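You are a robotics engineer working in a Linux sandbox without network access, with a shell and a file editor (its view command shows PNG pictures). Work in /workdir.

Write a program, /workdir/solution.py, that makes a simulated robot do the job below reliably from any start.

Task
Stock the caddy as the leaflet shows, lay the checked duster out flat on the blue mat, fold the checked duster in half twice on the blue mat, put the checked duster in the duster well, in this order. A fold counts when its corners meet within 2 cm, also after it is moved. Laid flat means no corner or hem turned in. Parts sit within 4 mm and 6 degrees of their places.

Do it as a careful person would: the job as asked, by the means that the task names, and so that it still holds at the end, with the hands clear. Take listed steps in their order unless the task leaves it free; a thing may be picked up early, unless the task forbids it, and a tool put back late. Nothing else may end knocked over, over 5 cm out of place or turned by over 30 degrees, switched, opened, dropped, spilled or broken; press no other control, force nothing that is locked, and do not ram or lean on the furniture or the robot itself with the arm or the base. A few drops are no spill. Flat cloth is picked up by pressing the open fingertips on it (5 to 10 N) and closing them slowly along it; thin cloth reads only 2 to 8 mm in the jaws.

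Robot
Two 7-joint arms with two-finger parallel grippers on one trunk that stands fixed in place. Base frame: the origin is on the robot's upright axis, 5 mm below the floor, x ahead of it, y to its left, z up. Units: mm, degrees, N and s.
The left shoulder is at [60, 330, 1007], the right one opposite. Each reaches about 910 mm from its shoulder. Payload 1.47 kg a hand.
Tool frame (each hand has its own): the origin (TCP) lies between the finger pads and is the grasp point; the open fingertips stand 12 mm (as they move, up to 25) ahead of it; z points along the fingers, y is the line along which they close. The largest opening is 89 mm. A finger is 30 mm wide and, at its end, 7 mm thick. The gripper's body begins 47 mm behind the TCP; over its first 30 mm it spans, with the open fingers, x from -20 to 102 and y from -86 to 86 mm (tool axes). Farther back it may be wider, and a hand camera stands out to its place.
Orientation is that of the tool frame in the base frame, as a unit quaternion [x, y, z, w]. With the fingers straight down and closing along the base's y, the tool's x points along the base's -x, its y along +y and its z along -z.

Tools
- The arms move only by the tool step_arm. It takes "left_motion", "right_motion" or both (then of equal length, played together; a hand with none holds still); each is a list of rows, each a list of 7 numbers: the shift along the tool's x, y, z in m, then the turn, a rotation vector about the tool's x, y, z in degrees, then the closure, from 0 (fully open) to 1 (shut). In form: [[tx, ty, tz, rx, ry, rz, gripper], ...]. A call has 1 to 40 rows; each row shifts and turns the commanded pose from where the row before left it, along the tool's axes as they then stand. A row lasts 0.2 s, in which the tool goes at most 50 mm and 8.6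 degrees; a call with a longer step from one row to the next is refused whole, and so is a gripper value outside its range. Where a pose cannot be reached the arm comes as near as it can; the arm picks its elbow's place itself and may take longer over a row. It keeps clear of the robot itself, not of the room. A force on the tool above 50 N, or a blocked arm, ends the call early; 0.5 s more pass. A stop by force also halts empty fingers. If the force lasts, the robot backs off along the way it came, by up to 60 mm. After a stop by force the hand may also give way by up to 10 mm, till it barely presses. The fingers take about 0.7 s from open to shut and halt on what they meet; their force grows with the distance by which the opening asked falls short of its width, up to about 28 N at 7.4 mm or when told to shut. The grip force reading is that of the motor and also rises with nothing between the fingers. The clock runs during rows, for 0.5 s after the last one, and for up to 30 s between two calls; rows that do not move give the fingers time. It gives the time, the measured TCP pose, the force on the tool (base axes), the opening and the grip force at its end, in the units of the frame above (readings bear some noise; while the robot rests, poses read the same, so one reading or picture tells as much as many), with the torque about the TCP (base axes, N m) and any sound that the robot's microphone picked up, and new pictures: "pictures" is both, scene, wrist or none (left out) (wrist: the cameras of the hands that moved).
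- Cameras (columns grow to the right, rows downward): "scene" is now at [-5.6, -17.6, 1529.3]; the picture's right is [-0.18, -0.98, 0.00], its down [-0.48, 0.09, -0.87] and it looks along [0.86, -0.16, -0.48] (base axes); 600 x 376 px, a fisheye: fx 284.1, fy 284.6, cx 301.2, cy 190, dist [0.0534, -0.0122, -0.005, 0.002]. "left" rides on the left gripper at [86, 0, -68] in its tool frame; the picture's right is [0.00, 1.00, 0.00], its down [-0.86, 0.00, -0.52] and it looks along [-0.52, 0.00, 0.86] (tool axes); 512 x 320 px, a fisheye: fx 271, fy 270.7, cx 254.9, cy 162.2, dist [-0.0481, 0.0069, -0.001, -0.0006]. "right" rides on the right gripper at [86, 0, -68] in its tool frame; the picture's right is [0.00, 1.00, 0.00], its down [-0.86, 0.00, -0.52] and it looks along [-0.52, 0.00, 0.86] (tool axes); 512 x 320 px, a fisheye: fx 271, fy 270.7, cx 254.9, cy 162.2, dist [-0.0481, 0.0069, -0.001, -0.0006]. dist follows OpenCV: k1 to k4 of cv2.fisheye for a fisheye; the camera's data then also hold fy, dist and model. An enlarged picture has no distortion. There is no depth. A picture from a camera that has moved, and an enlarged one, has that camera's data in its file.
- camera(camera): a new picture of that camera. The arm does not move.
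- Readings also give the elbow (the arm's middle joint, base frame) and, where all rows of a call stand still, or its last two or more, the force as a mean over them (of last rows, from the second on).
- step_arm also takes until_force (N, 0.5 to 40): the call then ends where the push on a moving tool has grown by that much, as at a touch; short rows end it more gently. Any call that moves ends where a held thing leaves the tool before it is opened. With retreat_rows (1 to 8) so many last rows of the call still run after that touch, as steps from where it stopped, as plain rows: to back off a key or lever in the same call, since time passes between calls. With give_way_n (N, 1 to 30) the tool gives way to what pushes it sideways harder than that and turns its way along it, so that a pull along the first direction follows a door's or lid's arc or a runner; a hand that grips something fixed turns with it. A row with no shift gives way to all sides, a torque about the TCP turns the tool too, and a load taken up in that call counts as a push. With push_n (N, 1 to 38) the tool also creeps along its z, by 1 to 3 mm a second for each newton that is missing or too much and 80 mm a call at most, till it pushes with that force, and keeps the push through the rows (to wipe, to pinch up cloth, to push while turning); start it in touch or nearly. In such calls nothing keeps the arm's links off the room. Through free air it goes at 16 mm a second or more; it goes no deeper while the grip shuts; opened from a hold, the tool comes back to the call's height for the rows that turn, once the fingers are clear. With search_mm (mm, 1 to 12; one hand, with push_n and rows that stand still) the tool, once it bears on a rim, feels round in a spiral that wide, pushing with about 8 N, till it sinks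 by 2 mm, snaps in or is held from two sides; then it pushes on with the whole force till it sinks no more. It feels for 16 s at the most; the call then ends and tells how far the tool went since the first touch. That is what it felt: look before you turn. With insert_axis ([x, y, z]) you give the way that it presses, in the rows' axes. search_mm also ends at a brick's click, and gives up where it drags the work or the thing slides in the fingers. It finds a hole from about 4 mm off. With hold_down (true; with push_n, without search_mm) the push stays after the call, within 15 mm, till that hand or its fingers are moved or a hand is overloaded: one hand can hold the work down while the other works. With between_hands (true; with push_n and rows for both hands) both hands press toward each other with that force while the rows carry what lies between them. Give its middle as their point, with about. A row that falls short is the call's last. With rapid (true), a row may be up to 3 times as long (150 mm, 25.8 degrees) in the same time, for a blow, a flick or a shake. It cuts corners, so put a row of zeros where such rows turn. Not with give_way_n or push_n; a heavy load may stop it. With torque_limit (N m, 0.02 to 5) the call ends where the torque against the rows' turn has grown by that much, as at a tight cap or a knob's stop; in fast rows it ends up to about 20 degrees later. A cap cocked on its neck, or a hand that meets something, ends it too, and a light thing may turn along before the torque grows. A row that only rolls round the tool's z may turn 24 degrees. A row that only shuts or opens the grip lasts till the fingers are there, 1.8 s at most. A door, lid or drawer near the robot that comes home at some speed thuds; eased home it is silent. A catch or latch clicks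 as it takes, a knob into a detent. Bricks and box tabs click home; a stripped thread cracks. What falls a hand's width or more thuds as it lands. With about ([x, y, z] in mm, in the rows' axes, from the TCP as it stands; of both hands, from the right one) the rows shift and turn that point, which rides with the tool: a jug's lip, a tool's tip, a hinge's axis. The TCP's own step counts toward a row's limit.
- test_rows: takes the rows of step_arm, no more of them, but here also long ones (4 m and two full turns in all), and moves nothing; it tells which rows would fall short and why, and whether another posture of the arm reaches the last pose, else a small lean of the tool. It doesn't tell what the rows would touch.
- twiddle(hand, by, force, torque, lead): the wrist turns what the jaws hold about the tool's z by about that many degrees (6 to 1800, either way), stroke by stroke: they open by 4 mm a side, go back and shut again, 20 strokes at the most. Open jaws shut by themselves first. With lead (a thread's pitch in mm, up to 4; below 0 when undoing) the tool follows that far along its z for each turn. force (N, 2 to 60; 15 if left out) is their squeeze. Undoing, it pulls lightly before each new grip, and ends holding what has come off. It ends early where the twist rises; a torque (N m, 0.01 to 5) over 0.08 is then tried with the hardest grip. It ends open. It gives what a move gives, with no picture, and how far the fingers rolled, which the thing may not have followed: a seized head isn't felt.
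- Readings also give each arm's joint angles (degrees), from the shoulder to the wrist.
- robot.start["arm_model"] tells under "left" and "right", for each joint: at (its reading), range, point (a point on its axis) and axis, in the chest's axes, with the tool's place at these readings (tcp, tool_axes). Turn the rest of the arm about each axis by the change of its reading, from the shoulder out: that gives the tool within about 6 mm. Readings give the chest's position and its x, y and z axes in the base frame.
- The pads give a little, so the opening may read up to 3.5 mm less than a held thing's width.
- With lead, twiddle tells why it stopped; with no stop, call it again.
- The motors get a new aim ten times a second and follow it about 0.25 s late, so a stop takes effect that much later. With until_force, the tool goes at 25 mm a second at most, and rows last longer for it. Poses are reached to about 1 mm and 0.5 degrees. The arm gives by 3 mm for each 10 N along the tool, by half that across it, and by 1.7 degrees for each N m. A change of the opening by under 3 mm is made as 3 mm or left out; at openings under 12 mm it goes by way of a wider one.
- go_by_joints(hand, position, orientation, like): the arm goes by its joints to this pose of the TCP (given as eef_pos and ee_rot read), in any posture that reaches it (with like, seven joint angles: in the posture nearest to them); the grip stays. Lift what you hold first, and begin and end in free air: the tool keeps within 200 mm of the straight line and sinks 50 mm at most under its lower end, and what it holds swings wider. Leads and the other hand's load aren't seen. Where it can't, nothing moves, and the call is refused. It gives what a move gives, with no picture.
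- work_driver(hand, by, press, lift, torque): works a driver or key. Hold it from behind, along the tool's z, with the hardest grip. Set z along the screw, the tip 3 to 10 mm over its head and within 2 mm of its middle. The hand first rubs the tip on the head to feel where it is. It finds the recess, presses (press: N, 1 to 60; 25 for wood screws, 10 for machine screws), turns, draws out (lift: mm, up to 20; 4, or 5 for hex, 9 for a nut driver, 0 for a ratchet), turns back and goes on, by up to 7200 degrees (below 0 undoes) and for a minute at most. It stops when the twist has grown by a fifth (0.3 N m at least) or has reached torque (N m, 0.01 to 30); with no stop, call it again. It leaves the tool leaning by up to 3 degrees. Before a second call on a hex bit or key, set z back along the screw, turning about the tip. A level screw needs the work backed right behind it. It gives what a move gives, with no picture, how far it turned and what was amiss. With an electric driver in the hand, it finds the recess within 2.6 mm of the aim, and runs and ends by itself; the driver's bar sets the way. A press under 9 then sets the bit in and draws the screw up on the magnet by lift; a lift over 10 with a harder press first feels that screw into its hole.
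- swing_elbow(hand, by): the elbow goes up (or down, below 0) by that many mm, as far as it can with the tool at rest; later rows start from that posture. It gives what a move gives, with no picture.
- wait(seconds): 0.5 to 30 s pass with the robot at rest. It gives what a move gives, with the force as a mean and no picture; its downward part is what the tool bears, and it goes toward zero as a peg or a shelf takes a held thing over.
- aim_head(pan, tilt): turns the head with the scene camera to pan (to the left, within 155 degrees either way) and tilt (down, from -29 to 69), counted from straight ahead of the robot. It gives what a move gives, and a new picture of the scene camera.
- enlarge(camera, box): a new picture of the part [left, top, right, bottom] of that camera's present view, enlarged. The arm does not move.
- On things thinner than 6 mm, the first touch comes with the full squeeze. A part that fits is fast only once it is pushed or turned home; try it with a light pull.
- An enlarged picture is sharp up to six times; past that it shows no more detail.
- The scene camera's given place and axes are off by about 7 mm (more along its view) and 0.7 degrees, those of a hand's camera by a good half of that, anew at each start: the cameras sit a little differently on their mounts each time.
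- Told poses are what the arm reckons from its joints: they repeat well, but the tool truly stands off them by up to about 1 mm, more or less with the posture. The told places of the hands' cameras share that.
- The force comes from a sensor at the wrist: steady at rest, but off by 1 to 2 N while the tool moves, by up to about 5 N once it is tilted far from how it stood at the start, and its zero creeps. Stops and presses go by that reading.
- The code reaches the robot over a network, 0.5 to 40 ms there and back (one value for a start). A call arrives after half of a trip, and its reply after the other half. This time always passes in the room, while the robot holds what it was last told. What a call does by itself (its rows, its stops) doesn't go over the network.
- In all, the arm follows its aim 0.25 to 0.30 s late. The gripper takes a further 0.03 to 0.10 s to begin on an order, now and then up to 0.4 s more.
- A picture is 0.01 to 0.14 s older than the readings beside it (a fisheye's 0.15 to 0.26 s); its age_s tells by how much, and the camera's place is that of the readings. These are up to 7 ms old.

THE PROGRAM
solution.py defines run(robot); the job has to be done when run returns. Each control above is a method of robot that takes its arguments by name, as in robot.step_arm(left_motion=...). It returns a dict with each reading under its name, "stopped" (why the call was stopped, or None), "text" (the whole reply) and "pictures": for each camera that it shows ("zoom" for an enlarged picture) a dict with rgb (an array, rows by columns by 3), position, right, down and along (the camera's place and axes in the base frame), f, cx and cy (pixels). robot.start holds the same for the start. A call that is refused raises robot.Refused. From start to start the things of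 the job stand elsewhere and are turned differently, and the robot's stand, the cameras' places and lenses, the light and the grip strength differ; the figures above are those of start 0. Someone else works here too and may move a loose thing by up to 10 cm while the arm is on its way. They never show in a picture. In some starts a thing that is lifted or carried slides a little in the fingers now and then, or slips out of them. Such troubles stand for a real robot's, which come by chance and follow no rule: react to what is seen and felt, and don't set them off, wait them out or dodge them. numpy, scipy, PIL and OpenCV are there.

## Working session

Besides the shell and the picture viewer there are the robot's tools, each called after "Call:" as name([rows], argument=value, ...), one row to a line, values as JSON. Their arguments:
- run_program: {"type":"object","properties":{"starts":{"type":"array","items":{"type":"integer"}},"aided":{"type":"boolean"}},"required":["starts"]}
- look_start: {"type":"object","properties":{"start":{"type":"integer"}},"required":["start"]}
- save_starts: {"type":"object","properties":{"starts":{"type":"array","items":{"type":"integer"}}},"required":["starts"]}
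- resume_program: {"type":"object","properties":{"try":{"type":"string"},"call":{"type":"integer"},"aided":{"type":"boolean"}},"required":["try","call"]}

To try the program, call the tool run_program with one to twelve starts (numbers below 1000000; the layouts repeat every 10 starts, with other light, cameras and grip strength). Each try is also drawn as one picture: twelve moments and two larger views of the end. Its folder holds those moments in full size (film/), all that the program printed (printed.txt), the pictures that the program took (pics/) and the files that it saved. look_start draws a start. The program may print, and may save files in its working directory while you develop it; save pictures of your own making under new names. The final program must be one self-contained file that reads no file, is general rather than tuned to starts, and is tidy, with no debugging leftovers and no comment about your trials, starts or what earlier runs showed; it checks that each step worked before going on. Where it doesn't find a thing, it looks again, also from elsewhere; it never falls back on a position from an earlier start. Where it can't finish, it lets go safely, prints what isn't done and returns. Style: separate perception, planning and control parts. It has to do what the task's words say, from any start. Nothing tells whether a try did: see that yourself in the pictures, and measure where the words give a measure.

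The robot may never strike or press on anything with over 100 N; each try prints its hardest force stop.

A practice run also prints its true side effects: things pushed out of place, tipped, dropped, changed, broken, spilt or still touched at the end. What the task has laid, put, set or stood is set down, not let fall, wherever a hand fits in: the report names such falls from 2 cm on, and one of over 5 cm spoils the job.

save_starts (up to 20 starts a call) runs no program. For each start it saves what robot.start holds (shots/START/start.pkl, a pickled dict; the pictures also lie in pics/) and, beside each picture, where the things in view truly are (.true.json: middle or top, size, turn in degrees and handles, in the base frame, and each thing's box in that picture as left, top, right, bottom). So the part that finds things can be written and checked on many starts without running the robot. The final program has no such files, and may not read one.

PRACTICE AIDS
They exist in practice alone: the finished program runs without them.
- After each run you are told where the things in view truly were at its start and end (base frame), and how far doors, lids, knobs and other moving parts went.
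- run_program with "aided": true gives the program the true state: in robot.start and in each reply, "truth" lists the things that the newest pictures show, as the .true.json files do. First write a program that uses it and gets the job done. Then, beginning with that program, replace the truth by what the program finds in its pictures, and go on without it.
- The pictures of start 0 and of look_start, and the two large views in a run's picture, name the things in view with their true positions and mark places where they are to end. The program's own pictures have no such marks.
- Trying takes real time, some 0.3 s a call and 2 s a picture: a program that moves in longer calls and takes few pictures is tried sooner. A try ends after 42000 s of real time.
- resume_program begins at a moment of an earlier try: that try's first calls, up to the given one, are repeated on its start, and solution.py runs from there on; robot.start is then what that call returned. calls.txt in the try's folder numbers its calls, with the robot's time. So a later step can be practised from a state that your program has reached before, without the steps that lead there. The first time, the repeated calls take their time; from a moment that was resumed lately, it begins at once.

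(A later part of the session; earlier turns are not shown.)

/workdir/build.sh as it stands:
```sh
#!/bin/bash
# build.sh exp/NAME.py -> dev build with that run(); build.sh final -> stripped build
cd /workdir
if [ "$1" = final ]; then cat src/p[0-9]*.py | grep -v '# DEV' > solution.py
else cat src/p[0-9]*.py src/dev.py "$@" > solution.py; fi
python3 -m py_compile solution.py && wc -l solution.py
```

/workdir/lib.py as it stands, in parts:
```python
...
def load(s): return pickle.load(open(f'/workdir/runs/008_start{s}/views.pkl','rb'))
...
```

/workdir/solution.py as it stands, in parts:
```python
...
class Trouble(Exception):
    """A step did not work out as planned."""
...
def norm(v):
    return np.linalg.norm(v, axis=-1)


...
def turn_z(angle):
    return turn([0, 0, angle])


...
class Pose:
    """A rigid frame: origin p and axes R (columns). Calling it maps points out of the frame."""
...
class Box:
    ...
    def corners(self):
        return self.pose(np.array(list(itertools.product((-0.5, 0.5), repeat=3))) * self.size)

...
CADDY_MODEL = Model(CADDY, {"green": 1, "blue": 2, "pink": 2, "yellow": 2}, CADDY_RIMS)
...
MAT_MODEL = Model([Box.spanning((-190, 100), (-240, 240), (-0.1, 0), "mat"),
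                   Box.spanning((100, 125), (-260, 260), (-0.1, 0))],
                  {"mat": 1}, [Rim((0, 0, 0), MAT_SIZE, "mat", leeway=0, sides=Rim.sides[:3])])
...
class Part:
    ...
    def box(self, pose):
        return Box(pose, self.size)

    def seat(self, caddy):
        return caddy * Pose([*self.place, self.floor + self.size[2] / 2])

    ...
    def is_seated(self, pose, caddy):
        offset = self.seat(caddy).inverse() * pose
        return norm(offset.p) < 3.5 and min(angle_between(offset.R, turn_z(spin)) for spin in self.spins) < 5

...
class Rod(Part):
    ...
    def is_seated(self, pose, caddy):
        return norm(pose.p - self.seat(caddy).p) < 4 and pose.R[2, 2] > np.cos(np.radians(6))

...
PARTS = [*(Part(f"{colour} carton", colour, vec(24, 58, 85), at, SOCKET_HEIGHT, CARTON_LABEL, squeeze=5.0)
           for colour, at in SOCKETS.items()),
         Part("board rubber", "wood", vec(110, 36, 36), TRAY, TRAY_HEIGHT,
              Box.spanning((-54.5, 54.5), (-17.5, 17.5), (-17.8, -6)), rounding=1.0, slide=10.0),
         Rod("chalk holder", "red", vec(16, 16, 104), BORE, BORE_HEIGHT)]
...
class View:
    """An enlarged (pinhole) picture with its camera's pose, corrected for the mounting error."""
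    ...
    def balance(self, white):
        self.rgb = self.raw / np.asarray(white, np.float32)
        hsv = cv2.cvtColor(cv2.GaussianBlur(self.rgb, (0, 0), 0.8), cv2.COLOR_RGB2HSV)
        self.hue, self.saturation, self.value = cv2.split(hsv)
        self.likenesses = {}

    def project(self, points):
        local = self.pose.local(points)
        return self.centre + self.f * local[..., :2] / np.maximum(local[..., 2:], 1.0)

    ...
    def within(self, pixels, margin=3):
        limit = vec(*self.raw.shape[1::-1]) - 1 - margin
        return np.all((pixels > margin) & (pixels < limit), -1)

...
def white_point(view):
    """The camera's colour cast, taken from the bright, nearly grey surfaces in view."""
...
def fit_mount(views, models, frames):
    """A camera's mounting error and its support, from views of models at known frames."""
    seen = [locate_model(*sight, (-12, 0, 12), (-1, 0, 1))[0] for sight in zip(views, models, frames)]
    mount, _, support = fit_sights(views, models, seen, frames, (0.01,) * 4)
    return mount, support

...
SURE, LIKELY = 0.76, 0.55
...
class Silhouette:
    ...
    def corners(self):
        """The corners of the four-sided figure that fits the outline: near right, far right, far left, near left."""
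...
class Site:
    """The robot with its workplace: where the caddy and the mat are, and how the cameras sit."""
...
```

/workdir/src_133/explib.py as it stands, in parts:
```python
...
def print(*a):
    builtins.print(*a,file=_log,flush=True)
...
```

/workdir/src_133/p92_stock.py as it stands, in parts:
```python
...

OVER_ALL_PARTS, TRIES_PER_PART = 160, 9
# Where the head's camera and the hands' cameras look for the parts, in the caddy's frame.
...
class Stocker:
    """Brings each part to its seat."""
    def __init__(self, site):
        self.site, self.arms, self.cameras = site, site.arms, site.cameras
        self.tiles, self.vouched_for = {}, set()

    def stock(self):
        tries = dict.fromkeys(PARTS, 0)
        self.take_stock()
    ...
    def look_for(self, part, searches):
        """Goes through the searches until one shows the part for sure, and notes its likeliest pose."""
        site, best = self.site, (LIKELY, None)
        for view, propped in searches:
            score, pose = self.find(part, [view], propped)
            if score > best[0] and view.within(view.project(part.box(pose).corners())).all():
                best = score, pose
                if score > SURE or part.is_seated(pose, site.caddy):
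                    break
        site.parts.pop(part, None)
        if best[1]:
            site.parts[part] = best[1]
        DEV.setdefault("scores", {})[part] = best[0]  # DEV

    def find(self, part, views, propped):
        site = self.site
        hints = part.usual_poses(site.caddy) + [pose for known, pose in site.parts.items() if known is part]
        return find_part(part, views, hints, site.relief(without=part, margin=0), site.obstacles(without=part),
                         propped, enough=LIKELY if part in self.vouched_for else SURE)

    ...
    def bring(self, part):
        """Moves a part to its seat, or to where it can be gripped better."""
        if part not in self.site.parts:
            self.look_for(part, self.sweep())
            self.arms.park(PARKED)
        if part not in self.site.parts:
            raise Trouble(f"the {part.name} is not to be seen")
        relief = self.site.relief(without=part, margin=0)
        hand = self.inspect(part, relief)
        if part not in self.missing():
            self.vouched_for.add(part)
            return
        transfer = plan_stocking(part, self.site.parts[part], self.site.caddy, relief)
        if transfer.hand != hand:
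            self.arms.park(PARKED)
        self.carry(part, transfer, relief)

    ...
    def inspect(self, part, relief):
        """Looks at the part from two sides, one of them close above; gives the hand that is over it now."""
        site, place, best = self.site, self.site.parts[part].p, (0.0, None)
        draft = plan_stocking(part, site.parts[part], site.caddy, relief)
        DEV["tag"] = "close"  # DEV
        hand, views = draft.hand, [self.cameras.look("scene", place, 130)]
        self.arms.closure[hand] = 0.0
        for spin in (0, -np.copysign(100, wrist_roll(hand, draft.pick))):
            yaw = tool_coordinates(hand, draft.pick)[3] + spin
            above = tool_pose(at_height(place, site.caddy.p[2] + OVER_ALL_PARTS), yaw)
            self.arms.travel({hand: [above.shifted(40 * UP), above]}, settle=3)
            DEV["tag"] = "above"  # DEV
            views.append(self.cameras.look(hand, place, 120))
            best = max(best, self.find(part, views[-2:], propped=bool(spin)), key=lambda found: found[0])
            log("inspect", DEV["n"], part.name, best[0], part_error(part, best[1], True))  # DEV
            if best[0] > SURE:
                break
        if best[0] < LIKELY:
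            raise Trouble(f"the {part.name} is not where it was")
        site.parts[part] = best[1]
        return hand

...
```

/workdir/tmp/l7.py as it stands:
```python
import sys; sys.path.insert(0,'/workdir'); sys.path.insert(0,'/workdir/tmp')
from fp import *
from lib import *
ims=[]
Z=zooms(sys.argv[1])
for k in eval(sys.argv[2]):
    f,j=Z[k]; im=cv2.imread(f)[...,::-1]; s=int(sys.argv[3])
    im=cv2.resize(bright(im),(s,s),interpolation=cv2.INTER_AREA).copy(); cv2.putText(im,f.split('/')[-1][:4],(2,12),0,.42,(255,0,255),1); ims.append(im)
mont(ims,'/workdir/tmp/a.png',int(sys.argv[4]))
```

View /workdir/runs/140_start264/film.png

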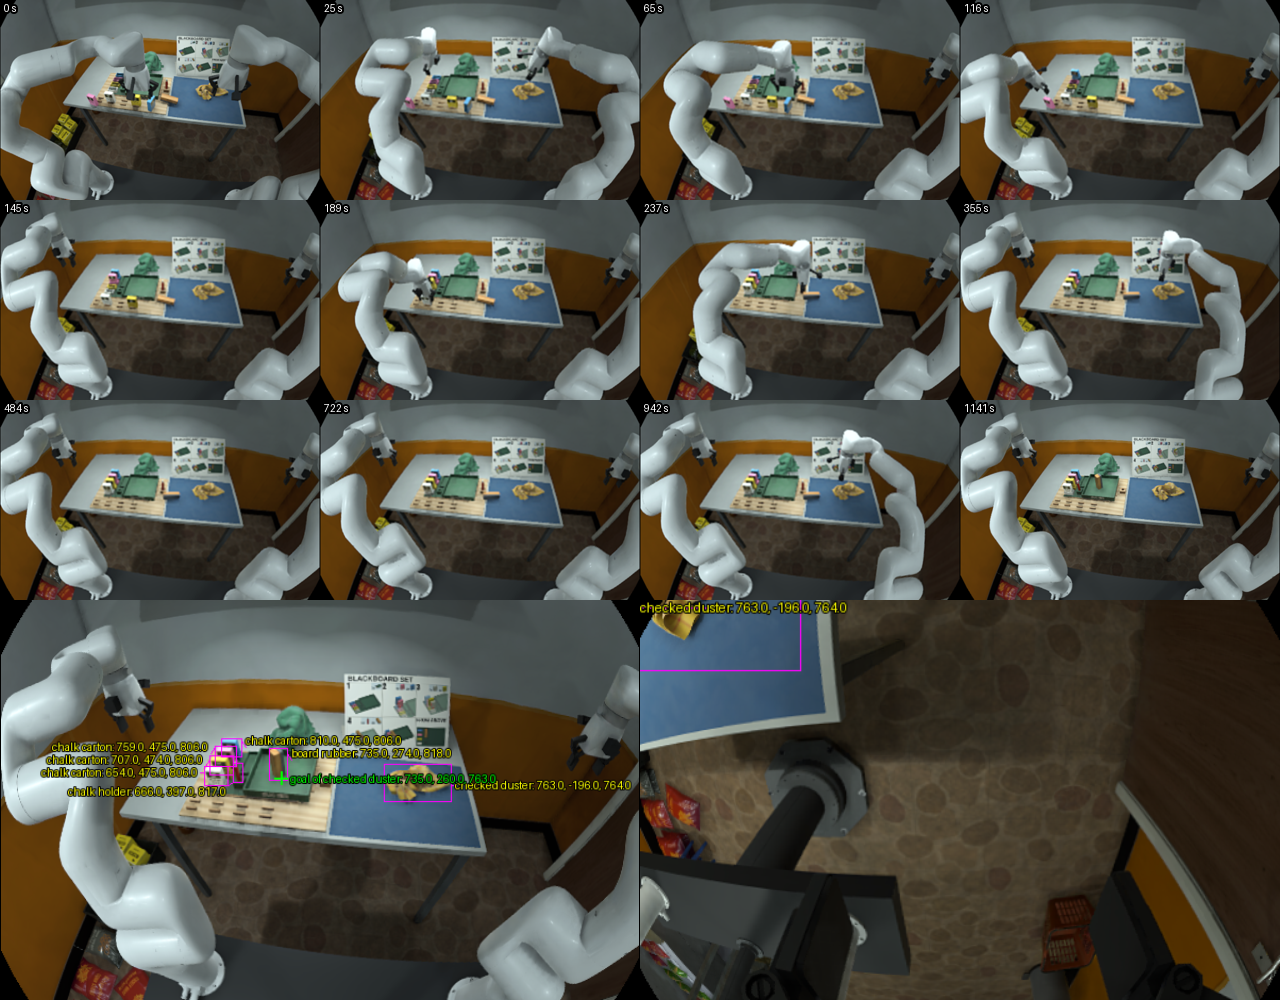

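```bash
cd /workdir && sed -n 112,239p runs/140_start264/calls.txt | awk '{printf "%s:%s:%s ", $1,$2,substr($4,1,2)}'; echo; cat tmp/fp.py; grep -n "^def find_part" -B2 -A 48 src/p4_parts.py; grep -n "LIKELY" src/*.py | head -4; python3 tmp/l7.py 140_start264 "range(42,60)" 220 6
```

```text
112:236.6:st 113:238.2:st 114:238.9:st 115:242.2:st 116:242.2:en 117:248.0:en 118:254.1:en 119:259.4:en 120:289.4:en 121:293.0:st 122:293.1:en 123:323.4:st 124:323.4:en 125:354.6:st 126:356.1:st 127:356.9:st 128:360.2:st 129:360.2:en 130:367.9:en 131:373.9:en 132:379.8:en 133:409.8:en 134:415.1:st 135:415.1:en 136:449.0:st 137:449.0:en 138:483.8:st 139:483.8:en 140:490.2:en 141:497.4:en 142:502.4:en 143:532.4:en 144:537.6:st 145:537.6:en 146:561.4:st 147:561.4:en 148:592.2:st 149:594.0:st 150:594.7:st 151:599.4:st 152:599.4:en 153:604.9:en 154:610.5:en 155:615.2:en 156:645.2:en 157:648.6:st 158:648.6:en 159:682.5:st 160:682.6:en 161:715.9:st 162:715.9:en 163:722.0:en 164:728.7:en 165:733.7:en 166:763.7:en 167:767.3:st 168:767.3:en 169:795.2:st 170:795.2:en 171:828.6:st 172:828.6:en 173:833.2:en 174:838.3:en 175:842.9:en 176:872.9:en 177:876.7:st 178:876.7:en 179:910.7:st 180:910.7:en 181:941.8:st 182:943.4:st 183:944.1:st 184:947.5:st 185:947.5:en 186:954.3:en 187:959.3:en 188:965.3:en 189:995.3:en 190:998.9:st 191:998.9:en 192:1032.3:st 193:1036.2:st 194:1042.6:st 195:1044.1:st 196:1045.7:st 197:1051.0:st 198:1051.0:en 199:1052.9:st 200:1055.3:st 201:1057.1:st 202:1058.6:st 203:1060.1:st 204:1062.9:st 205:1064.3:go 206:1064.3:en 207:1066.6:en 208:1069.8:st 209:1069.8:en 210:1076.9:st 211:1082.4:st 212:1084.5:st 213:1086.1:st 214:1092.4:st 215:1092.5:en 216:1094.5:st 217:1096.8:st 218:1098.5:st 219:1100.1:st 220:1101.4:st 221:1106.9:st 222:1106.9:en 223:1108.5:en 224:1112.3:st 225:1112.3:en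 226:1114.2:st 227:1118.3:st 228:1119.8:st 229:1121.4:st 230:1125.8:st 231:1125.8:en 232:1128.1:st 233:1131.8:st 234:1133.5:st 235:1135.1:st 236:1136.2:st 237:1138.6:st 238:1138.6:en 239:1140.7:st 
import glob,json,sys,numpy as np
sys.path.insert(0,'/workdir')
from mont import mont
def zooms(run):
    out=[]
    for f in sorted(glob.glob(f'/workdir/runs/{run}/pics/*_zoom.json'),key=lambda f:int(f.split('/')[-1].split('_')[0])):
        j=json.load(open(f)); out.append((f[:-5]+'.png',j))
    return out
def heads(run): return [f for f,j in zooms(run) if j['position'][2]>1400]
if __name__=='__main__':
    H=heads(sys.argv[1]); print(len(H),[int(f.split('/')[-1].split('_')[0]) for f in H])
230-
231-
232:def find_part(part, views, hints, ground, others, propped=False, enough=SURE):
233-    """A part's score and pose: at one of the hinted poses if the views bear that out, else wherever it is found."""
234-    best = best_of(refine_part(part, views, hint, others, like=hint) for hint in hints)
235-    if len(views) > 1 and best[1]:
236-        best = polish_part(part, views, best, others)
237-    if best[0] > 0.36 and min(edge_score(part, view, best[1], others) for view in views) > 0.87:
238-        # Gloss and tinted light can spoil a colour, so an expected pose is believed on its edges.
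239-        return max(best[0], (best[0] + SURE) / 2), best[1]
240-    for first in range(len(views)):
241-        if best[0] < enough:
242-            score, pose = search_part(part, views[first:] + views[:first], ground, others, propped)
243-            alike = pose and best[1] and part.box(best[1]).distance(part.box(pose).corners()).max() < 6.5
244-            best = (score, pose) if score > best[0] + (0.2 if alike and best[0] > LIKELY else 0.03) else best
245-    return best
246-
247-
248-def held_part(part, view, tool, hold, others):
249-    """A part's score and its pose in the tool's frame: hold, unless a slip along the pads fits clearly better."""
250-    def fitted(slip):
251-        def pose_of(x):
252-            return tool * Pose(x[:3] + [slip[0], 0, slip[1]], turn(x[3:] + [0, slip[2], 0])) * hold
253-
254-        return fit_part(part, [view], pose_of, prior, others, (4, 2.5, 1.5, 1, 0.7))
255-
256-    best = part_score(part, [view], tool * hold, others), hold
257-    if isinstance(part, Rod):
258-        prior = 0.05, 0.3, 4, 0.2, 0.05, 0.2
259-        slips = [(0, along, 0) for along in range(-14, 43, 4)]
260-    else:
261-        prior = 2, 0.3, 3, 0.2, 1, 0.2
262-        slips = itertools.product(range(-14, 15, 7), range(-7, 43, 7), range(-30, 31, 10))
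263-    for slip in sorted(slips, key=lambda slip: norm(slip * vec(1, 0.3, 0.8))):
264-        if best[0] > 0.85:
265-            break
266-        pose = fitted(slip)
267-        score = part_score(part, [view], pose, others)
268-        if score > best[0] + 0.05:
269-            best = score, tool.inverse() * pose
270-    return best
src/p4_parts.py:6:SURE, LIKELY = 0.76, 0.55
src/p4_parts.py:244:            best = (score, pose) if score > best[0] + (0.2 if alike and best[0] > LIKELY else 0.03) else best
src/p92_stock.py:54:        site, best = self.site, (LIKELY, None)
src/p92_stock.py:70:                         propped, enough=LIKELY if part in self.vouched_for else SURE)
```

View /workdir/tmp/a.png

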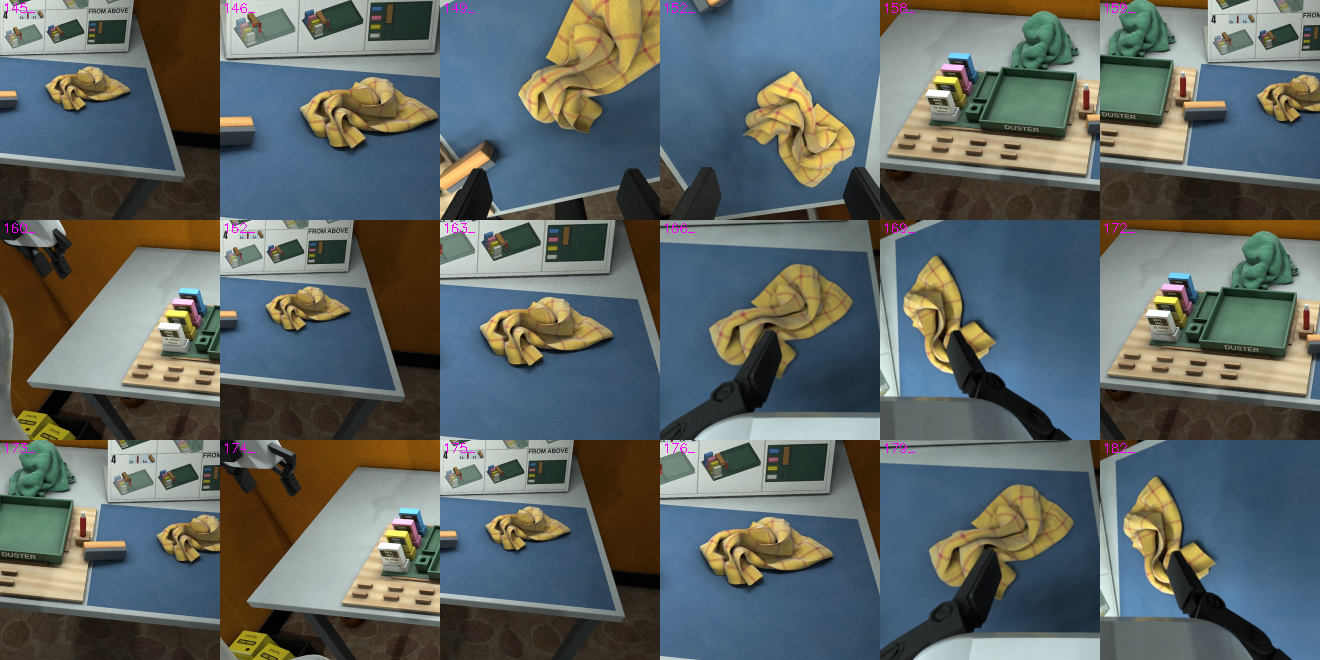

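```bash
cd /workdir && python3 - <<'F'
p='src/p92_stock.py'; s=open(p).read()
def rep(a,b):
    global s
    assert s.count(a)==1,a
    s=s.replace(a,b)
rep('TRIES_PER_PART = 160, 9','TRIES_PER_PART = 160, 12')
rep('''        self.tiles, self.vouched_for = {}, set()
''','''        self.tiles, self.vouched_for = {}, set()
        # The places where a close look has not shown the part that seemed to be there.
        self.ruled_out = {part: [] for part in PARTS}
''')
rep('''            if score > best[0] and view.within(view.project(part.box(pose).corners())).all():
                best = score, pose
''','''            if score <= best[0] or not view.within(view.project(part.box(pose).corners())).all():
                continue
            if score > SURE or all(norm(pose.p - place) > 90 for place in self.ruled_out[part]):
                best = score, pose
''')
rep('''        if part not in self.site.parts:
            raise Trouble(f"the {part.name} is not to be seen")
''','''        if part not in self.site.parts:
            self.ruled_out[part].clear()
            raise Trouble(f"the {part.name} is not to be seen")
''')
rep('''        if best[0] < LIKELY:
            raise Trouble(f"the {part.name} is not where it was")
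''','''        if best[0] < LIKELY:
            self.ruled_out[part].append(place)
            raise Trouble(f"the {part.name} is not where it was")
''')
open(p,'w').write(s)
F
./build.sh final; awk 'length>120' solution.py
cat > tmp/o264.py <<'F'
import sys; sys.path.insert(0,'/workdir')
import json, solution as S
from solution import *
def pic(n):
    j=json.load(open(f'/workdir/runs/140_start264/pics/{n:03d}_zoom.json')); j['rgb']=cv2.imread(f'/workdir/runs/140_start264/pics/{n:03d}_zoom.png')[...,::-1].copy(); return j
site=Site.__new__(Site); site.caddy=Pose([735.3,260,763],turn_z(0)); site.mat=Pose([704.7,-169,749],turn_z(0))
site.parts={p:p.seat(site.caddy) for p in PARTS if 'carton' in p.name}
w=None
def view(n,m):
    global w
    v=View(pic(n),m); w=white_point(v) if w is None else w; v.balance(w); return v
m,sup=fit_mount([view(158,np.zeros(6)),view(162,np.zeros(6))],(CADDY_MODEL,MAT_MODEL),(site.caddy,site.mat)); print(m.round(1),sup)
st=Stocker.__new__(Stocker); st.site=site; st.vouched_for=set()
part=[p for p in PARTS if 'rubber' in p.name][0]
for n in map(int,sys.argv[1:]):
    for propped in (False,True):
        sc,pose=st.find(part,[view(n,m)],propped); print(n,propped,round(sc,2),pose and pose.p.round(),flush=True)
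F
(timeout 100 python3 tmp/o264.py 159 158 & timeout 100 python3 tmp/o264.py 162 173; wait)
for r in 135 138; do for d in runs/${r}_start*; do tail -1 $d/calls.txt | awk '{printf "%s/%s ", $1,$2}'; done; echo; done
```

```text
2767 solution.py
[-0.8 -2.5  7.2 -0.6 -0.4  0.5] 0.6698113207547169
162 False 0.61 [ 728. -158.  771.]
[-0.8 -2.5  7.2 -0.6 -0.4  0.5] 0.6698113207547169
159 False 0.56 [720. 118. 800.]
159 True 0.63 [ 735. -135.  801.]
162 True 0.68 [ 730. -137.  801.]
173 False 0.6 [707. 118. 805.]
158 False 0.65 [710. 117. 803.]
173 True 0.6 [ 731. -136.  801.]
158 True 0.56 [534. 430. 806.]
547/1114.1 525/1102.0 507/1223.4 734/1513.7 1080/2248.8 435/942.9 660/1423.6 1018/2189.1 677/1467.9 851/1777.6 
424/870.9 513/1066.8 696/1478.0 648/1319.9 564/1166.8 472/971.6 621/1311.0 766/1602.8 634/1354.1 241/1013.2 
```

```bash
cd /workdir && sed -n 98,113p runs/140_start264/calls.txt | awk '{printf "%s:%s:%s ", $1,$2,substr($4,1,2)}'; ls runs/140_start264/pics/*_zoom.png | wc -l; python3 tmp/l7.py 140_start264 "list(range(35,41))+list(range(-17,-5))" 220 6; sed -n 1,231p src/p4_parts.py
```

```text
98:210.8:st 99:212.3:st 100:213.5:st 101:215.6:st 102:215.6:en 103:216.3:en 104:217.4:en 105:221.3:st 106:221.3:en 107:224.7:st 108:230.1:st 109:232.2:st 110:233.7:st 111:234.9:st 112:236.6:st 113:238.2:st 97

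# ======================================================================================
# Perception: the parts
# ======================================================================================

SURE, LIKELY = 0.76, 0.55


def best_of(results):
    """The best of some (score, pose) pairs."""
    return max([(0.0, None), *results], key=lambda result: result[0])


def seen_edges(part, view, pose, others, marked=True):
    """The points of the part's edges that the view shows (in the part's frame), their pixels and the normals there."""
    points, directions = part.contour(pose.local(view.pose.p), marked)
    seen = view.sees(pose(points), others)
    return points[seen], *edge_normals(view, pose(points[seen]), directions[seen] @ pose.R.T)


def fit_part(part, views, pose_of, prior, others, reaches, marked=True):
    """Fits pose_of(x) to the edges in the views, searching within each of reaches (mm) in turn."""
    x = np.zeros(len(prior))
    for reach in reaches:
        pose, marks = pose_of(x), []
        for view in views:
            points, pixels, normals = seen_edges(part, view, pose, others, marked)
            scale = view.scale_at(pose.p)
            found, contrast = find_edges(view, pixels, normals, max(2.0, reach * scale))
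            clear = contrast > 0.015
            marks.append((view, points[clear], found[clear], normals[clear] / np.sqrt(scale)))

        def misses(y):
            moved = pose_of(y)
            return np.concatenate([np.sum((v.project(moved(p)) - f) * n, -1) for v, p, f, n in marks])

        x = solve(misses, x, prior, max(1.2, reach), rounds=2)
    return pose_of(x)


def colour_match(part, view, pose, others):
    """How much of the part's skin shows its colour, and (area, darkness) of its mark on each face that shows it.

    Faces seen at a flat angle count little, because they mirror their surroundings.
    """
    local, weights, faces = part.skin(pose.local(view.pose.p))
    weights = weights * np.interp(weights, (0.3, 0.65), (0.05, 1)) * view.sees(pose(local), others)
    pixels = view.project(pose(local))
    marked = part.mark.distance(local) < 1 if part.mark else np.zeros(len(local), bool)
    if weights[~marked].sum() < 8:
        return 0.0, []
    value, marks = sample(view.value, pixels), []
    for face in np.unique(faces):
        on, off = ((faces == face) & (weights > 0) & side for side in (marked, ~marked))
        if min(on.sum(), off.sum()) > 12:
            marks.append((weights[on].sum(), 1 - np.percentile(value[on], 40) / (np.median(value[off]) + 1)))
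    return np.average(sample(view.likeness(part.colour), pixels), weights=weights * ~marked), marks


def colour_score(part, views, pose, others):
    matches = [colour_match(part, view, pose, others) for view in views]
    areas, darkness = np.transpose([(8, 0.32), *(mark for _, marks in matches for mark in marks)])
    marking = np.average(np.interp(darkness, (0.05, 0.35), (0.5, 1)), weights=areas)
    return marking * np.mean([fill for fill, _ in matches])


def edge_score(part, view, pose, others):
    """The share of the part's visible edges that the picture shows.

    Edges that coincide in the picture count once, and those that run in a rare direction count more.
    """
    _, pixels, normals = seen_edges(part, view, pose, others)
    if len(pixels) < 8:
        return 0.0
    scale = view.scale_at(pose.p)
    slack = max(1.2, (0.7 + part.rounding / 2) * scale)
    found, contrast = find_edges(view, pixels, normals, 2 * slack)
    shown = np.clip(contrast / 0.015 - 0.7, 0, 1) * (norm(found - pixels) < slack)
    weights = 1 / np.exp(-(norm(pixels[:, None] - pixels) / (3.5 * scale)) ** 2).sum(1)
    weights /= np.sqrt((normals @ normals.T) ** 8 @ weights)
    in_sight = len(pixels) / len(part.contour(pose.local(view.pose.p), True)[0])
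    return np.average(shown, weights=weights) * min(in_sight / 0.4, 1)


def part_score(part, views, pose, others):
    """How well the views bear a pose out, from 0 to 1."""
    return colour_score(part, views, pose, others) * np.mean([edge_score(part, view, pose, others) for view in views])


def right_way_up(part, views, pose, others, like=None):
    """Of the poses that fill the same space, the one that the mark shows; in doubt as like, or else upright."""
    def preference(option):
        if like is None:
            return 0.03 * option.R[2, 2]
        return 0.08 * option.R[:, 2] @ like.R[:, 2] + 0.01 * option.R[:, 0] @ like.R[:, 0]

    return max(part.lookalikes(pose), key=lambda option: part_score(part, views, option, others) + preference(option))


def resting_turns(part, propped):
    """The turns in which the part may lie: about level, or propped up at any angle."""
    if propped:
        tilts = [(a, b) for a in range(-45, 46, 15) for b in range(-45, 46, 15) if 15 < np.hypot(a, b) < 55]
        return [turn_z(yaw) @ turn([*tilt, 0]) @ R for R in part.ways_to_lie() for yaw in range(0, 180, 12)
                for tilt in tilts]
    level, uneven = [(0, 0)], [(0, 0), (0, -12), (0, 12), (-14, 0), (14, 0)]
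    return [turn_z(yaw) @ turn([*tilt, 0]) @ R for R in part.ways_to_lie() for yaw in np.arange(0, 180, 7.5)
            for tilt in (level if part.height(R) > part.size.min() + 1 else uneven)]


def edge_layers(view, shrink):
    """How strongly the shrunken picture shows an edge, in one layer for every 15 degrees of its normal."""
    picture = np.log(cv2.resize(view.rgb, None, fx=shrink, fy=shrink, interpolation=cv2.INTER_AREA) + 15)
    across, down = (cv2.Sobel(picture, cv2.CV_32F, *order) for order in ((1, 0), (0, 1)))
    slopes = np.array([norm(across * c + down * s) for c, s, _ in map(toward, range(0, 180, 15))], np.float32)
    strength = np.clip(2 * (slopes - 1.5 * np.roll(slopes, 6, 0)), 0, 1)
    return (ndimage.maximum_filter(strength, (1, 3, 3)) * 2 + strength) / 3


def sightings(part, view, ground, turns):
    """Slides the part's shape over the view in each of the turns; gives (score, turn, pixel), the best first."""
    level = ground.level + 25
    shrink = 0.6 / float(view.scale_at(view.on_level(view.centre, level)))
    colour = cv2.resize(view.likeness(part.colour), None, fx=shrink, fy=shrink, interpolation=cv2.INTER_AREA)
    colour *= ground.bears(view.on_level(np.indices(colour.shape[::-1]).T / shrink, ground.level))
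    tile, border, found = 56, 70, []
    layers = np.pad([*edge_layers(view, shrink), colour], ((0, 0), (border, border + tile), (border, border + tile)))
    tiles = np.lib.stride_tricks.sliding_window_view(layers, (tile, tile), axis=(1, 2))

    def mean_over(layer, offsets):
        cells = np.rint(np.clip(offsets * shrink, -border, border)).astype(int) + border + corner
        return tiles[layer, cells[:, 1], cells[:, 0]].mean(0)

    for corner in map(np.array, itertools.product(range(0, colour.shape[1], tile), range(0, colour.shape[0], tile))):
        if mean_over(-1, np.zeros((1, 2))).sum() < 25:
            continue
        pixel = (corner + tile / 2) / shrink
        middle = view.on_level(pixel, level)
        for R in turns:
            pose = Pose(middle, R)
            points, directions = (a[::2] for a in part.contour(pose.local(view.pose.p)))
            pixels, normals = edge_normals(view, pose(points), directions @ R.T)
            twelfths = np.rint(np.arctan2(normals[:, 1], normals[:, 0]) * 12 / np.pi).astype(int)
            edges = mean_over(twelfths % 12, pixels - pixel)
            skin = part.skin(pose.local(view.pose.p))[0]
            fill = mean_over(-1, view.project(pose(skin[::len(skin) // 23 + 1])) - pixel)
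            _, score, _, place = cv2.minMaxLoc(edges * np.minimum(fill, 0.75))
            found.append((score, R, (corner + place + 0.5) / shrink - 0.5))
    return sorted(found, key=lambda sighting: -sighting[0])


def gaps_below(part, pose, ground):
    """How far each half of the part hovers above the ground. Its outermost 3.5 mm are not counted."""
    core = pose(part.faces[0] * (1 - 7 / part.size))
    lengthwise = pose.R[:, (part.size * (1 - np.abs(pose.R[2]))).argmax()]
    return [ground.clearance(core[side * (core - pose.p) @ lengthwise >= 0]) - 3.5 for side in (1, -1)]


def settled(part, view, pixel, R, ground):
    """The pose with this turn that lies as far along a pixel's line of sight as the ground lets it."""
    poses = [Pose(view.on_level(pixel, ground.level + part.height(R) / 2 + rise), R) for rise in range(110)]
    return next((pose for pose in poses if min(gaps_below(part, pose, ground)) > -0.5), poses[0])


def resting_guesses(part, view, ground, propped, count=10):
    """The likeliest distinct poses."""
    kept = []
    for _, R, pixel in sightings(part, view, ground, resting_turns(part, propped)):
        shape = R * part.size @ R.T + 20 * isinstance(part, Rod) * np.outer(R[:, 2], UP)
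        if all(norm(pixel - other) > 8 or np.abs(shape - known).max() > 14 for other, known, _ in kept):
            kept.append((pixel, shape, R))
        if len(kept) == count:
            break
    return [settled(part, view, pixel, R, ground) for pixel, _, R in kept]


def refine_part(part, views, pose, others, like=None):
    """Fits a pose that is near the truth; gives its score and the pose.

    One view alone leaves the height as it is, and leaves a level part level.
    """
    others = [box for box in others if box.distance(pose.p) < 160]
    tilt = 0.7 if len(views) == 1 and np.abs(pose.R[2]).max() > 0.995 else 4
    prior = (4, 4, 0.2 if len(views) == 1 else 3, tilt, tilt, 4)

    def around(start):
        return lambda x: Pose(start.p + x[:3], turn(x[3:]) @ start.R)

    if like is None:
        pose = fit_part(part, views, around(pose), prior, others, (5, 3), marked=False)
    pose = fit_part(part, views, around(right_way_up(part, views, pose, others, like)), prior, others, (4, 3, 2, 1))
    return part_score(part, views, pose, others), pose


def polish_part(part, views, found, others):
    """Improves a score and pose by fitting anew from poses all round it."""
    for _ in range(3):
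        pose = found[1]
        starts = [pose * Pose(R=turn(step * axis)) for step in (-7, 7) for axis in np.eye(3)]
        starts += [pose.shifted(7 * toward(angle)) for angle in range(0, 360, 90)]
        if len(views) > 1:
            starts += [pose.shifted(step * unit(pose.p - views[0].pose.p)) for step in (-21, -14, -7, 7, 14, 21)]
        best = best_of(refine_part(part, views, start, others, like=pose) for start in starts)
        if best[0] < found[0] + 0.02:
            break
        found = best
    return found


def search_part(part, views, ground, others, propped):
    """Looks for a part in any resting pose in the first view; gives the best score and pose over all views.

    It counts against a pose if the part would not be borne at both ends, or would be perched on something.
    """
    def weighed(score, pose):
        unborne = np.abs(gaps_below(part, pose, ground)).max() - 3
        perched = pose.p[2] - part.height(pose.R) / 2 - ground.level + TABLE_LEVEL
        return score - 0.01 * np.clip(unborne, 0, 12) - 0.01 * np.clip(perched + 3, 0, 7), pose

    def resettled(pose):
        start = settled(part, views[0], views[0].project(pose.p), pose.R, ground)
        return refine_part(part, views, start, others, like=pose)

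    results = [refine_part(part, views, guess, others) for guess in resting_guesses(part, views[0], ground, propped)]
    for found in sorted(results, key=lambda result: -result[0])[:3]:
        if found[0] > 0.3 and best_of(weighed(*result) for result in results)[0] < 0.87:
            found = polish_part(part, views, found, others)
            results += [found, resettled(found[1])]
    return best_of(weighed(*result) for result in results)
```

View /workdir/tmp/a.png

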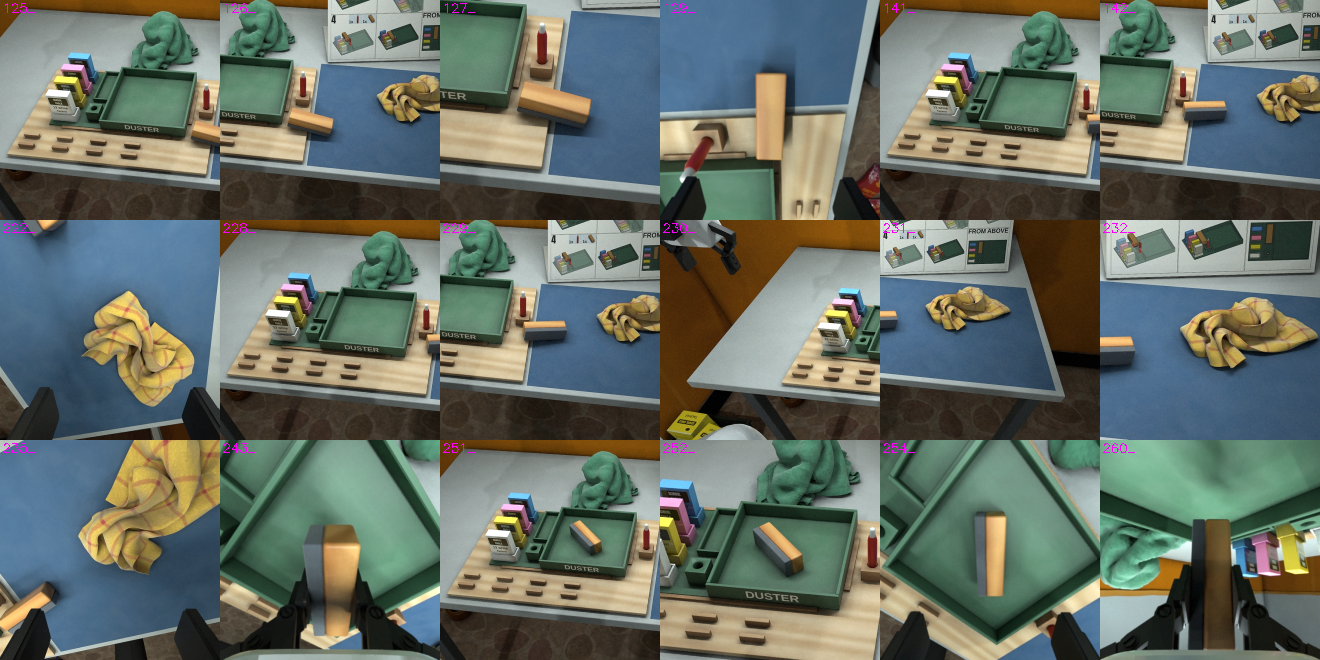

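```bash
cd /workdir && python3 - <<'F'
p='src/p92_stock.py'; s=open(p).read()
a='''            if score > SURE or all(norm(pose.p - place) > 90 for place in self.ruled_out[part]):
                best = score, pose
                if score > SURE or part.is_seated(pose, site.caddy):
                    break
'''
b='''            if score > SURE or part.is_seated(pose, site.caddy):
                best = score, pose
                break
            if all(norm(pose.p - place) > 90 for place in self.ruled_out[part]):
                best = score, pose
'''
assert s.count(a)==1; open(p,'w').write(s.replace(a,b))
F
./build.sh final; awk 'length>120' solution.py; diff solution.py old/final_140.py
python3 tmp/l7.py 140_start262 "(-13,-12,-3,-2)" 320 4; cp tmp/a.png tmp/a1.png; python3 tmp/l7.py 140_start269 "(-13,-12,-3,-2)" 320 4
python3 -c "
import cv2,numpy as np
cv2.imwrite('tmp/a.png',np.vstack([cv2.imread('tmp/a1.png'),cv2.imread('tmp/a.png')]))"
```

```text
2768 solution.py
2020c2020
< OVER_ALL_PARTS, TRIES_PER_PART = 160, 12
---
> OVER_ALL_PARTS, TRIES_PER_PART = 160, 9
2032,2033d2031
<         # The places where a close look has not shown the part that seemed to be there.
<         self.ruled_out = {part: [] for part in PARTS}
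2069,2074c2067
<             if score <= best[0] or not view.within(view.project(part.box(pose).corners())).all():
<                 continue
<             if score > SURE or part.is_seated(pose, site.caddy):
<                 best = score, pose
<                 break
<             if all(norm(pose.p - place) > 90 for place in self.ruled_out[part]):
---
>             if score > best[0] and view.within(view.project(part.box(pose).corners())).all():
2075a2069,2070
>                 if score > SURE or part.is_seated(pose, site.caddy):
>                     break
2102d2096
<             self.ruled_out[part].clear()
2139d2132
<             self.ruled_out[part].append(place)
```

View /workdir/tmp/a.png

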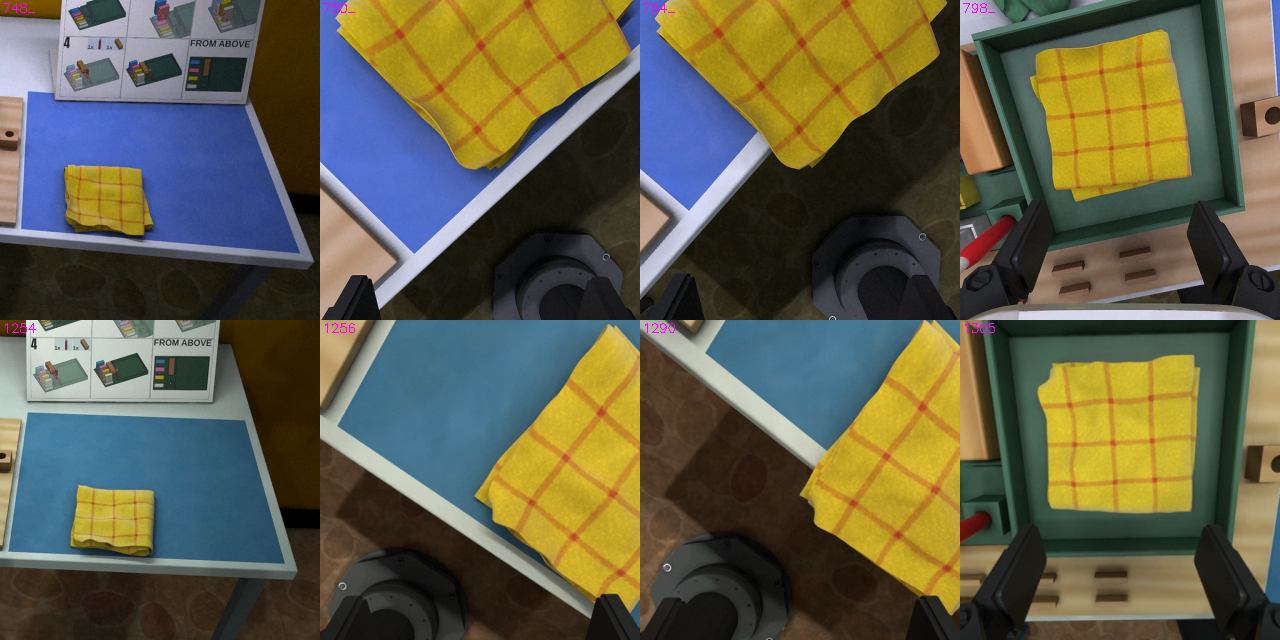

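```bash
cd /workdir && cp solution.py old/final_141.py; grep -c "open(\|pickle\|truth" solution.py; grep -n "open(\|pickle\|truth" solution.py
```

```text
4
833:    """Fits a pose that is near the truth; gives its score and the pose.
1077:    def lies_open(self, raggedness):
2395:                if sheet.lies_open(20):
2398:                if corners and sheet.lies_open(13):
```

Call:
run_program(starts=[264,270,271,272,273,274])

```text
start 264: the program ran to its end; ended at 1060 s after 513 calls; force stops 0; side effects: none; picture: runs/141_start264/film.png
truly, at the start (base frame, mm): chalk carton middle [520.0, 564.0, 801.0], turned 79.0 degrees; chalk carton middle [561.0, 451.0, 801.0], turned -90.0 degrees; chalk carton middle [553.0, 174.0, 801.0], turned 165.0 degrees; chalk carton middle [562.0, 275.0, 801.0], turned -90.0 degrees; board rubber middle [626.0, 75.0, 776.0], turned 177.0 degrees; chalk holder middle [716.0, 105.0, 810.0], turned -90.0 degrees; checked duster middle [763.0, -196.0, 764.0], its own corners [[747.0, -144.0, 748.0], [671.0, -176.0, 763.0], [808.0, -312.0, 748.0], [799.0, -149.0, 753.0]], 29% lying open; blue mat top [705.0, -169.0, 747.0], turned -90.0 degrees; duster well top [735.0, 260.0, 763.0], turned -90.0 degrees; caddy kit board middle [687.0, 331.0, 765.0], turned -90.0 degrees; blackboard caddy middle [735.0, 331.0, 776.0], turned -90.0 degrees
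truly, at the end (base frame, mm): chalk carton middle [758.0, 475.0, 806.0], turned 90.0 degrees; chalk carton middle [655.0, 474.0, 806.0], turned -90.0 degrees; chalk carton middle [811.0, 475.0, 806.0], turned -90.0 degrees; chalk carton middle [706.0, 474.0, 806.0], turned -90.0 degrees; board rubber middle [779.0, 397.0, 781.0], turned -90.0 degrees; chalk holder middle [667.0, 397.0, 817.0], turned -75.0 degrees; checked duster middle [740.0, 261.0, 769.0], its own corners [[804.0, 332.0, 775.0], [809.0, 323.0, 766.0], [809.0, 328.0, 764.0], [805.0, 329.0, 777.0]], 24% lying open; blue mat top [705.0, -169.0, 747.0], turned -90.0 degrees; duster well top [735.0, 260.0, 763.0], turned -90.0 degrees

start 270: the program ran to its end; ended at 1032 s after 501 calls; force stops 0; side effects: none; picture: runs/141_start270/film.png
truly, at the start (base frame, mm): chalk carton middle [568.0, 447.0, 799.0], turned -89.0 degrees; chalk carton middle [570.0, 359.0, 799.0], turned -89.0 degrees; chalk carton middle [572.0, 271.0, 799.0], turned -89.0 degrees; chalk carton middle [574.0, 183.0, 799.0], turned -89.0 degrees; board rubber middle [586.0, -2.0, 774.0], turned 9.0 degrees; chalk holder middle [730.0, 17.0, 808.0], turned -89.0 degrees; checked duster middle [722.0, -270.0, 763.0], its own corners [[716.0, -217.0, 746.0], [643.0, -245.0, 762.0], [757.0, -409.0, 746.0], [777.0, -230.0, 748.0]], 25% lying open; blue mat top [723.0, -257.0, 745.0], turned -89.0 degrees; duster well top [747.0, 172.0, 761.0], turned -89.0 degrees
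truly, at the end (base frame, mm): chalk carton middle [767.0, 387.0, 804.0], turned -89.0 degrees; chalk carton middle [663.0, 384.0, 804.0], turned -89.0 degrees; chalk carton middle [819.0, 388.0, 804.0], turned -89.0 degrees; chalk carton middle [715.0, 386.0, 804.0], turned -89.0 degrees; board rubber middle [789.0, 310.0, 779.0], turned 91.0 degrees; chalk holder middle [676.0, 307.0, 815.0], turned -58.0 degrees; checked duster middle [751.0, 171.0, 767.0], its own corners [[812.0, 234.0, 762.0], [818.0, 238.0, 770.0], [819.0, 238.0, 769.0], [823.0, 239.0, 769.0]], 24% lying open; blue mat top [723.0, -257.0, 745.0], turned -89.0 degrees; duster well top [747.0, 172.0, 761.0], turned -89.0 degrees

start 271: the program ran to its end; ended at 1122 s after 546 calls; force stops 0; side effects: none; picture: runs/141_start271/film.png
truly, at the start (base frame, mm): chalk carton middle [597.0, 462.0, 785.0], turned -95.0 degrees; chalk carton middle [589.0, 375.0, 785.0], turned -95.0 degrees; chalk carton middle [581.0, 287.0, 785.0], turned -95.0 degrees; chalk carton middle [573.0, 200.0, 785.0], turned -95.0 degrees; board rubber middle [565.0, 11.0, 761.0], turned 162.0 degrees; chalk holder middle [710.0, 16.0, 795.0], turned -95.0 degrees; checked duster middle [660.0, -279.0, 747.0], its own corners [[650.0, -219.0, 733.0], [578.0, -249.0, 738.0], [689.0, -395.0, 733.0], [711.0, -234.0, 734.0]], 30% lying open; blue mat top [672.0, -255.0, 732.0], turned -95.0 degrees; duster well top [744.0, 169.0, 748.0], turned -95.0 degrees; caddy kit board middle [703.0, 244.0, 749.0], turned -95.0 degrees
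truly, at the end (base frame, mm): chalk carton middle [787.0, 381.0, 790.0], turned -95.0 degrees; chalk carton middle [683.0, 390.0, 790.0], turned -95.0 degrees; chalk carton middle [839.0, 376.0, 790.0], turned -95.0 degrees; chalk carton middle [735.0, 385.0, 790.0], turned -96.0 degrees; board rubber middle [800.0, 301.0, 766.0], turned -95.0 degrees; chalk holder middle [688.0, 311.0, 802.0], turned -82.0 degrees; checked duster middle [746.0, 170.0, 753.0], its own corners [[825.0, 229.0, 756.0], [826.0, 225.0, 756.0], [824.0, 227.0, 754.0], [822.0, 229.0, 758.0]], 25% lying open; blue mat top [672.0, -255.0, 732.0], turned -95.0 degrees; duster well top [744.0, 169.0, 748.0], turned -95.0 degrees

start 272: the program ran to its end; ended at 1170 s after 575 calls; force stops 0; side effects: none; picture: runs/141_start272/film.png
truly, at the start (base frame, mm): chalk carton middle [508.0, 498.0, 799.0], turned -104.0 degrees; chalk carton middle [542.0, 382.0, 799.0], turned -88.0 degrees; chalk carton middle [544.0, 294.0, 799.0], turned -88.0 degrees; chalk carton middle [547.0, 206.0, 799.0], turned -88.0 degrees; board rubber middle [548.0, -2.0, 773.0], turned -35.0 degrees; chalk holder middle [704.0, 40.0, 809.0], turned -88.0 degrees; checked duster middle [769.0, -246.0, 761.0], its own corners [[739.0, -202.0, 747.0], [676.0, -229.0, 758.0], [813.0, -377.0, 747.0], [809.0, -207.0, 748.0]], 30% lying open; blue mat top [699.0, -234.0, 746.0], turned -88.0 degrees; duster well top [720.0, 196.0, 762.0], turned -88.0 degrees
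truly, at the end (base frame, mm): chalk carton middle [738.0, 410.0, 804.0], turned -88.0 degrees; chalk carton middle [635.0, 408.0, 804.0], turned -88.0 degrees; chalk carton middle [790.0, 412.0, 804.0], turned -89.0 degrees; chalk carton middle [687.0, 410.0, 804.0], turned -88.0 degrees; board rubber middle [762.0, 334.0, 780.0], turned -89.0 degrees; chalk holder middle [648.0, 331.0, 816.0], turned -60.0 degrees; checked duster middle [726.0, 198.0, 767.0], its own corners [[793.0, 268.0, 767.0], [799.0, 265.0, 764.0], [785.0, 265.0, 763.0], [783.0, 261.0, 769.0]], 26% lying open; blue mat top [699.0, -234.0, 746.0], turned -88.0 degrees; duster well top [720.0, 196.0, 762.0], turned -88.0 degrees

start 273: the program ran to its end; ended at 1386 s after 619 calls; force stops 0; side effects: none; picture: runs/141_start273/film.png
truly, at the start (base frame, mm): chalk carton middle [529.0, 475.0, 798.0], turned -88.0 degrees; chalk carton middle [532.0, 387.0, 798.0], turned -88.0 degrees; chalk carton middle [534.0, 299.0, 798.0], turned -88.0 degrees; chalk carton middle [537.0, 211.0, 798.0], turned -88.0 degrees; board rubber middle [542.0, 24.0, 774.0], turned 115.0 degrees; chalk holder middle [695.0, 46.0, 808.0], turned -88.0 degrees; checked duster middle [754.0, -223.0, 763.0], its own corners [[735.0, -167.0, 745.0], [668.0, -229.0, 761.0], [812.0, -297.0, 745.0], [815.0, -184.0, 745.0]], 24% lying open; blue mat top [691.0, -228.0, 745.0], turned -88.0 degrees; duster well top [711.0, 202.0, 761.0], turned -88.0 degrees
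truly, at the end (base frame, mm): chalk carton middle [723.0, 415.0, 803.0], turned -88.0 degrees; chalk carton middle [620.0, 410.0, 803.0], turned -88.0 degrees; chalk carton middle [776.0, 416.0, 803.0], turned -88.0 degrees; chalk carton middle [672.0, 412.0, 803.0], turned -87.0 degrees; board rubber middle [747.0, 339.0, 779.0], turned 92.0 degrees; chalk holder middle [635.0, 334.0, 815.0], turned 119.0 degrees; checked duster middle [708.0, 198.0, 765.0], its own corners [[778.0, 268.0, 773.0], [768.0, 254.0, 771.0], [779.0, 259.0, 765.0], [774.0, 267.0, 763.0]], 26% lying open; blue mat top [691.0, -228.0, 745.0], turned -88.0 degrees; duster well top [708.0, 199.0, 761.0], turned -88.0 degrees

start 274: the program ran to its end; ended at 958 s after 457 calls; force stops 0; side effects: none; picture: runs/141_start274/film.png
truly, at the start (base frame, mm): chalk carton middle [520.0, 564.0, 801.0], turned 79.0 degrees; chalk carton middle [561.0, 451.0, 801.0], turned -90.0 degrees; chalk carton middle [553.0, 174.0, 801.0], turned 165.0 degrees; chalk carton middle [562.0, 275.0, 801.0], turned -90.0 degrees; board rubber middle [626.0, 75.0, 776.0], turned 177.0 degrees; chalk holder middle [716.0, 105.0, 810.0], turned -90.0 degrees; checked duster middle [763.0, -196.0, 764.0], its own corners [[747.0, -144.0, 748.0], [671.0, -176.0, 763.0], [808.0, -312.0, 748.0], [799.0, -149.0, 753.0]], 29% lying open; blue mat top [705.0, -169.0, 747.0], turned -90.0 degrees; duster well top [735.0, 260.0, 763.0], turned -90.0 degrees; caddy kit board middle [687.0, 331.0, 765.0], turned -90.0 degrees; blackboard caddy middle [735.0, 331.0, 776.0], turned -90.0 degrees
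truly, at the end (base frame, mm): chalk carton middle [759.0, 475.0, 806.0], turned 90.0 degrees; chalk carton middle [654.0, 474.0, 806.0], turned -89.0 degrees; chalk carton middle [810.0, 475.0, 806.0], turned -90.0 degrees; chalk carton middle [707.0, 474.0, 806.0], turned -90.0 degrees; board rubber middle [780.0, 398.0, 781.0], turned -90.0 degrees; chalk holder middle [667.0, 397.0, 817.0], turned -75.0 degrees; checked duster middle [744.0, 259.0, 767.0], its own corners [[810.0, 324.0, 767.0], [816.0, 309.0, 775.0], [819.0, 308.0, 772.0], [818.0, 318.0, 764.0]], 25% lying open; blue mat top [705.0, -169.0, 747.0], turned -90.0 degrees; duster well top [735.0, 260.0, 763.0], turned -90.0 degrees
```

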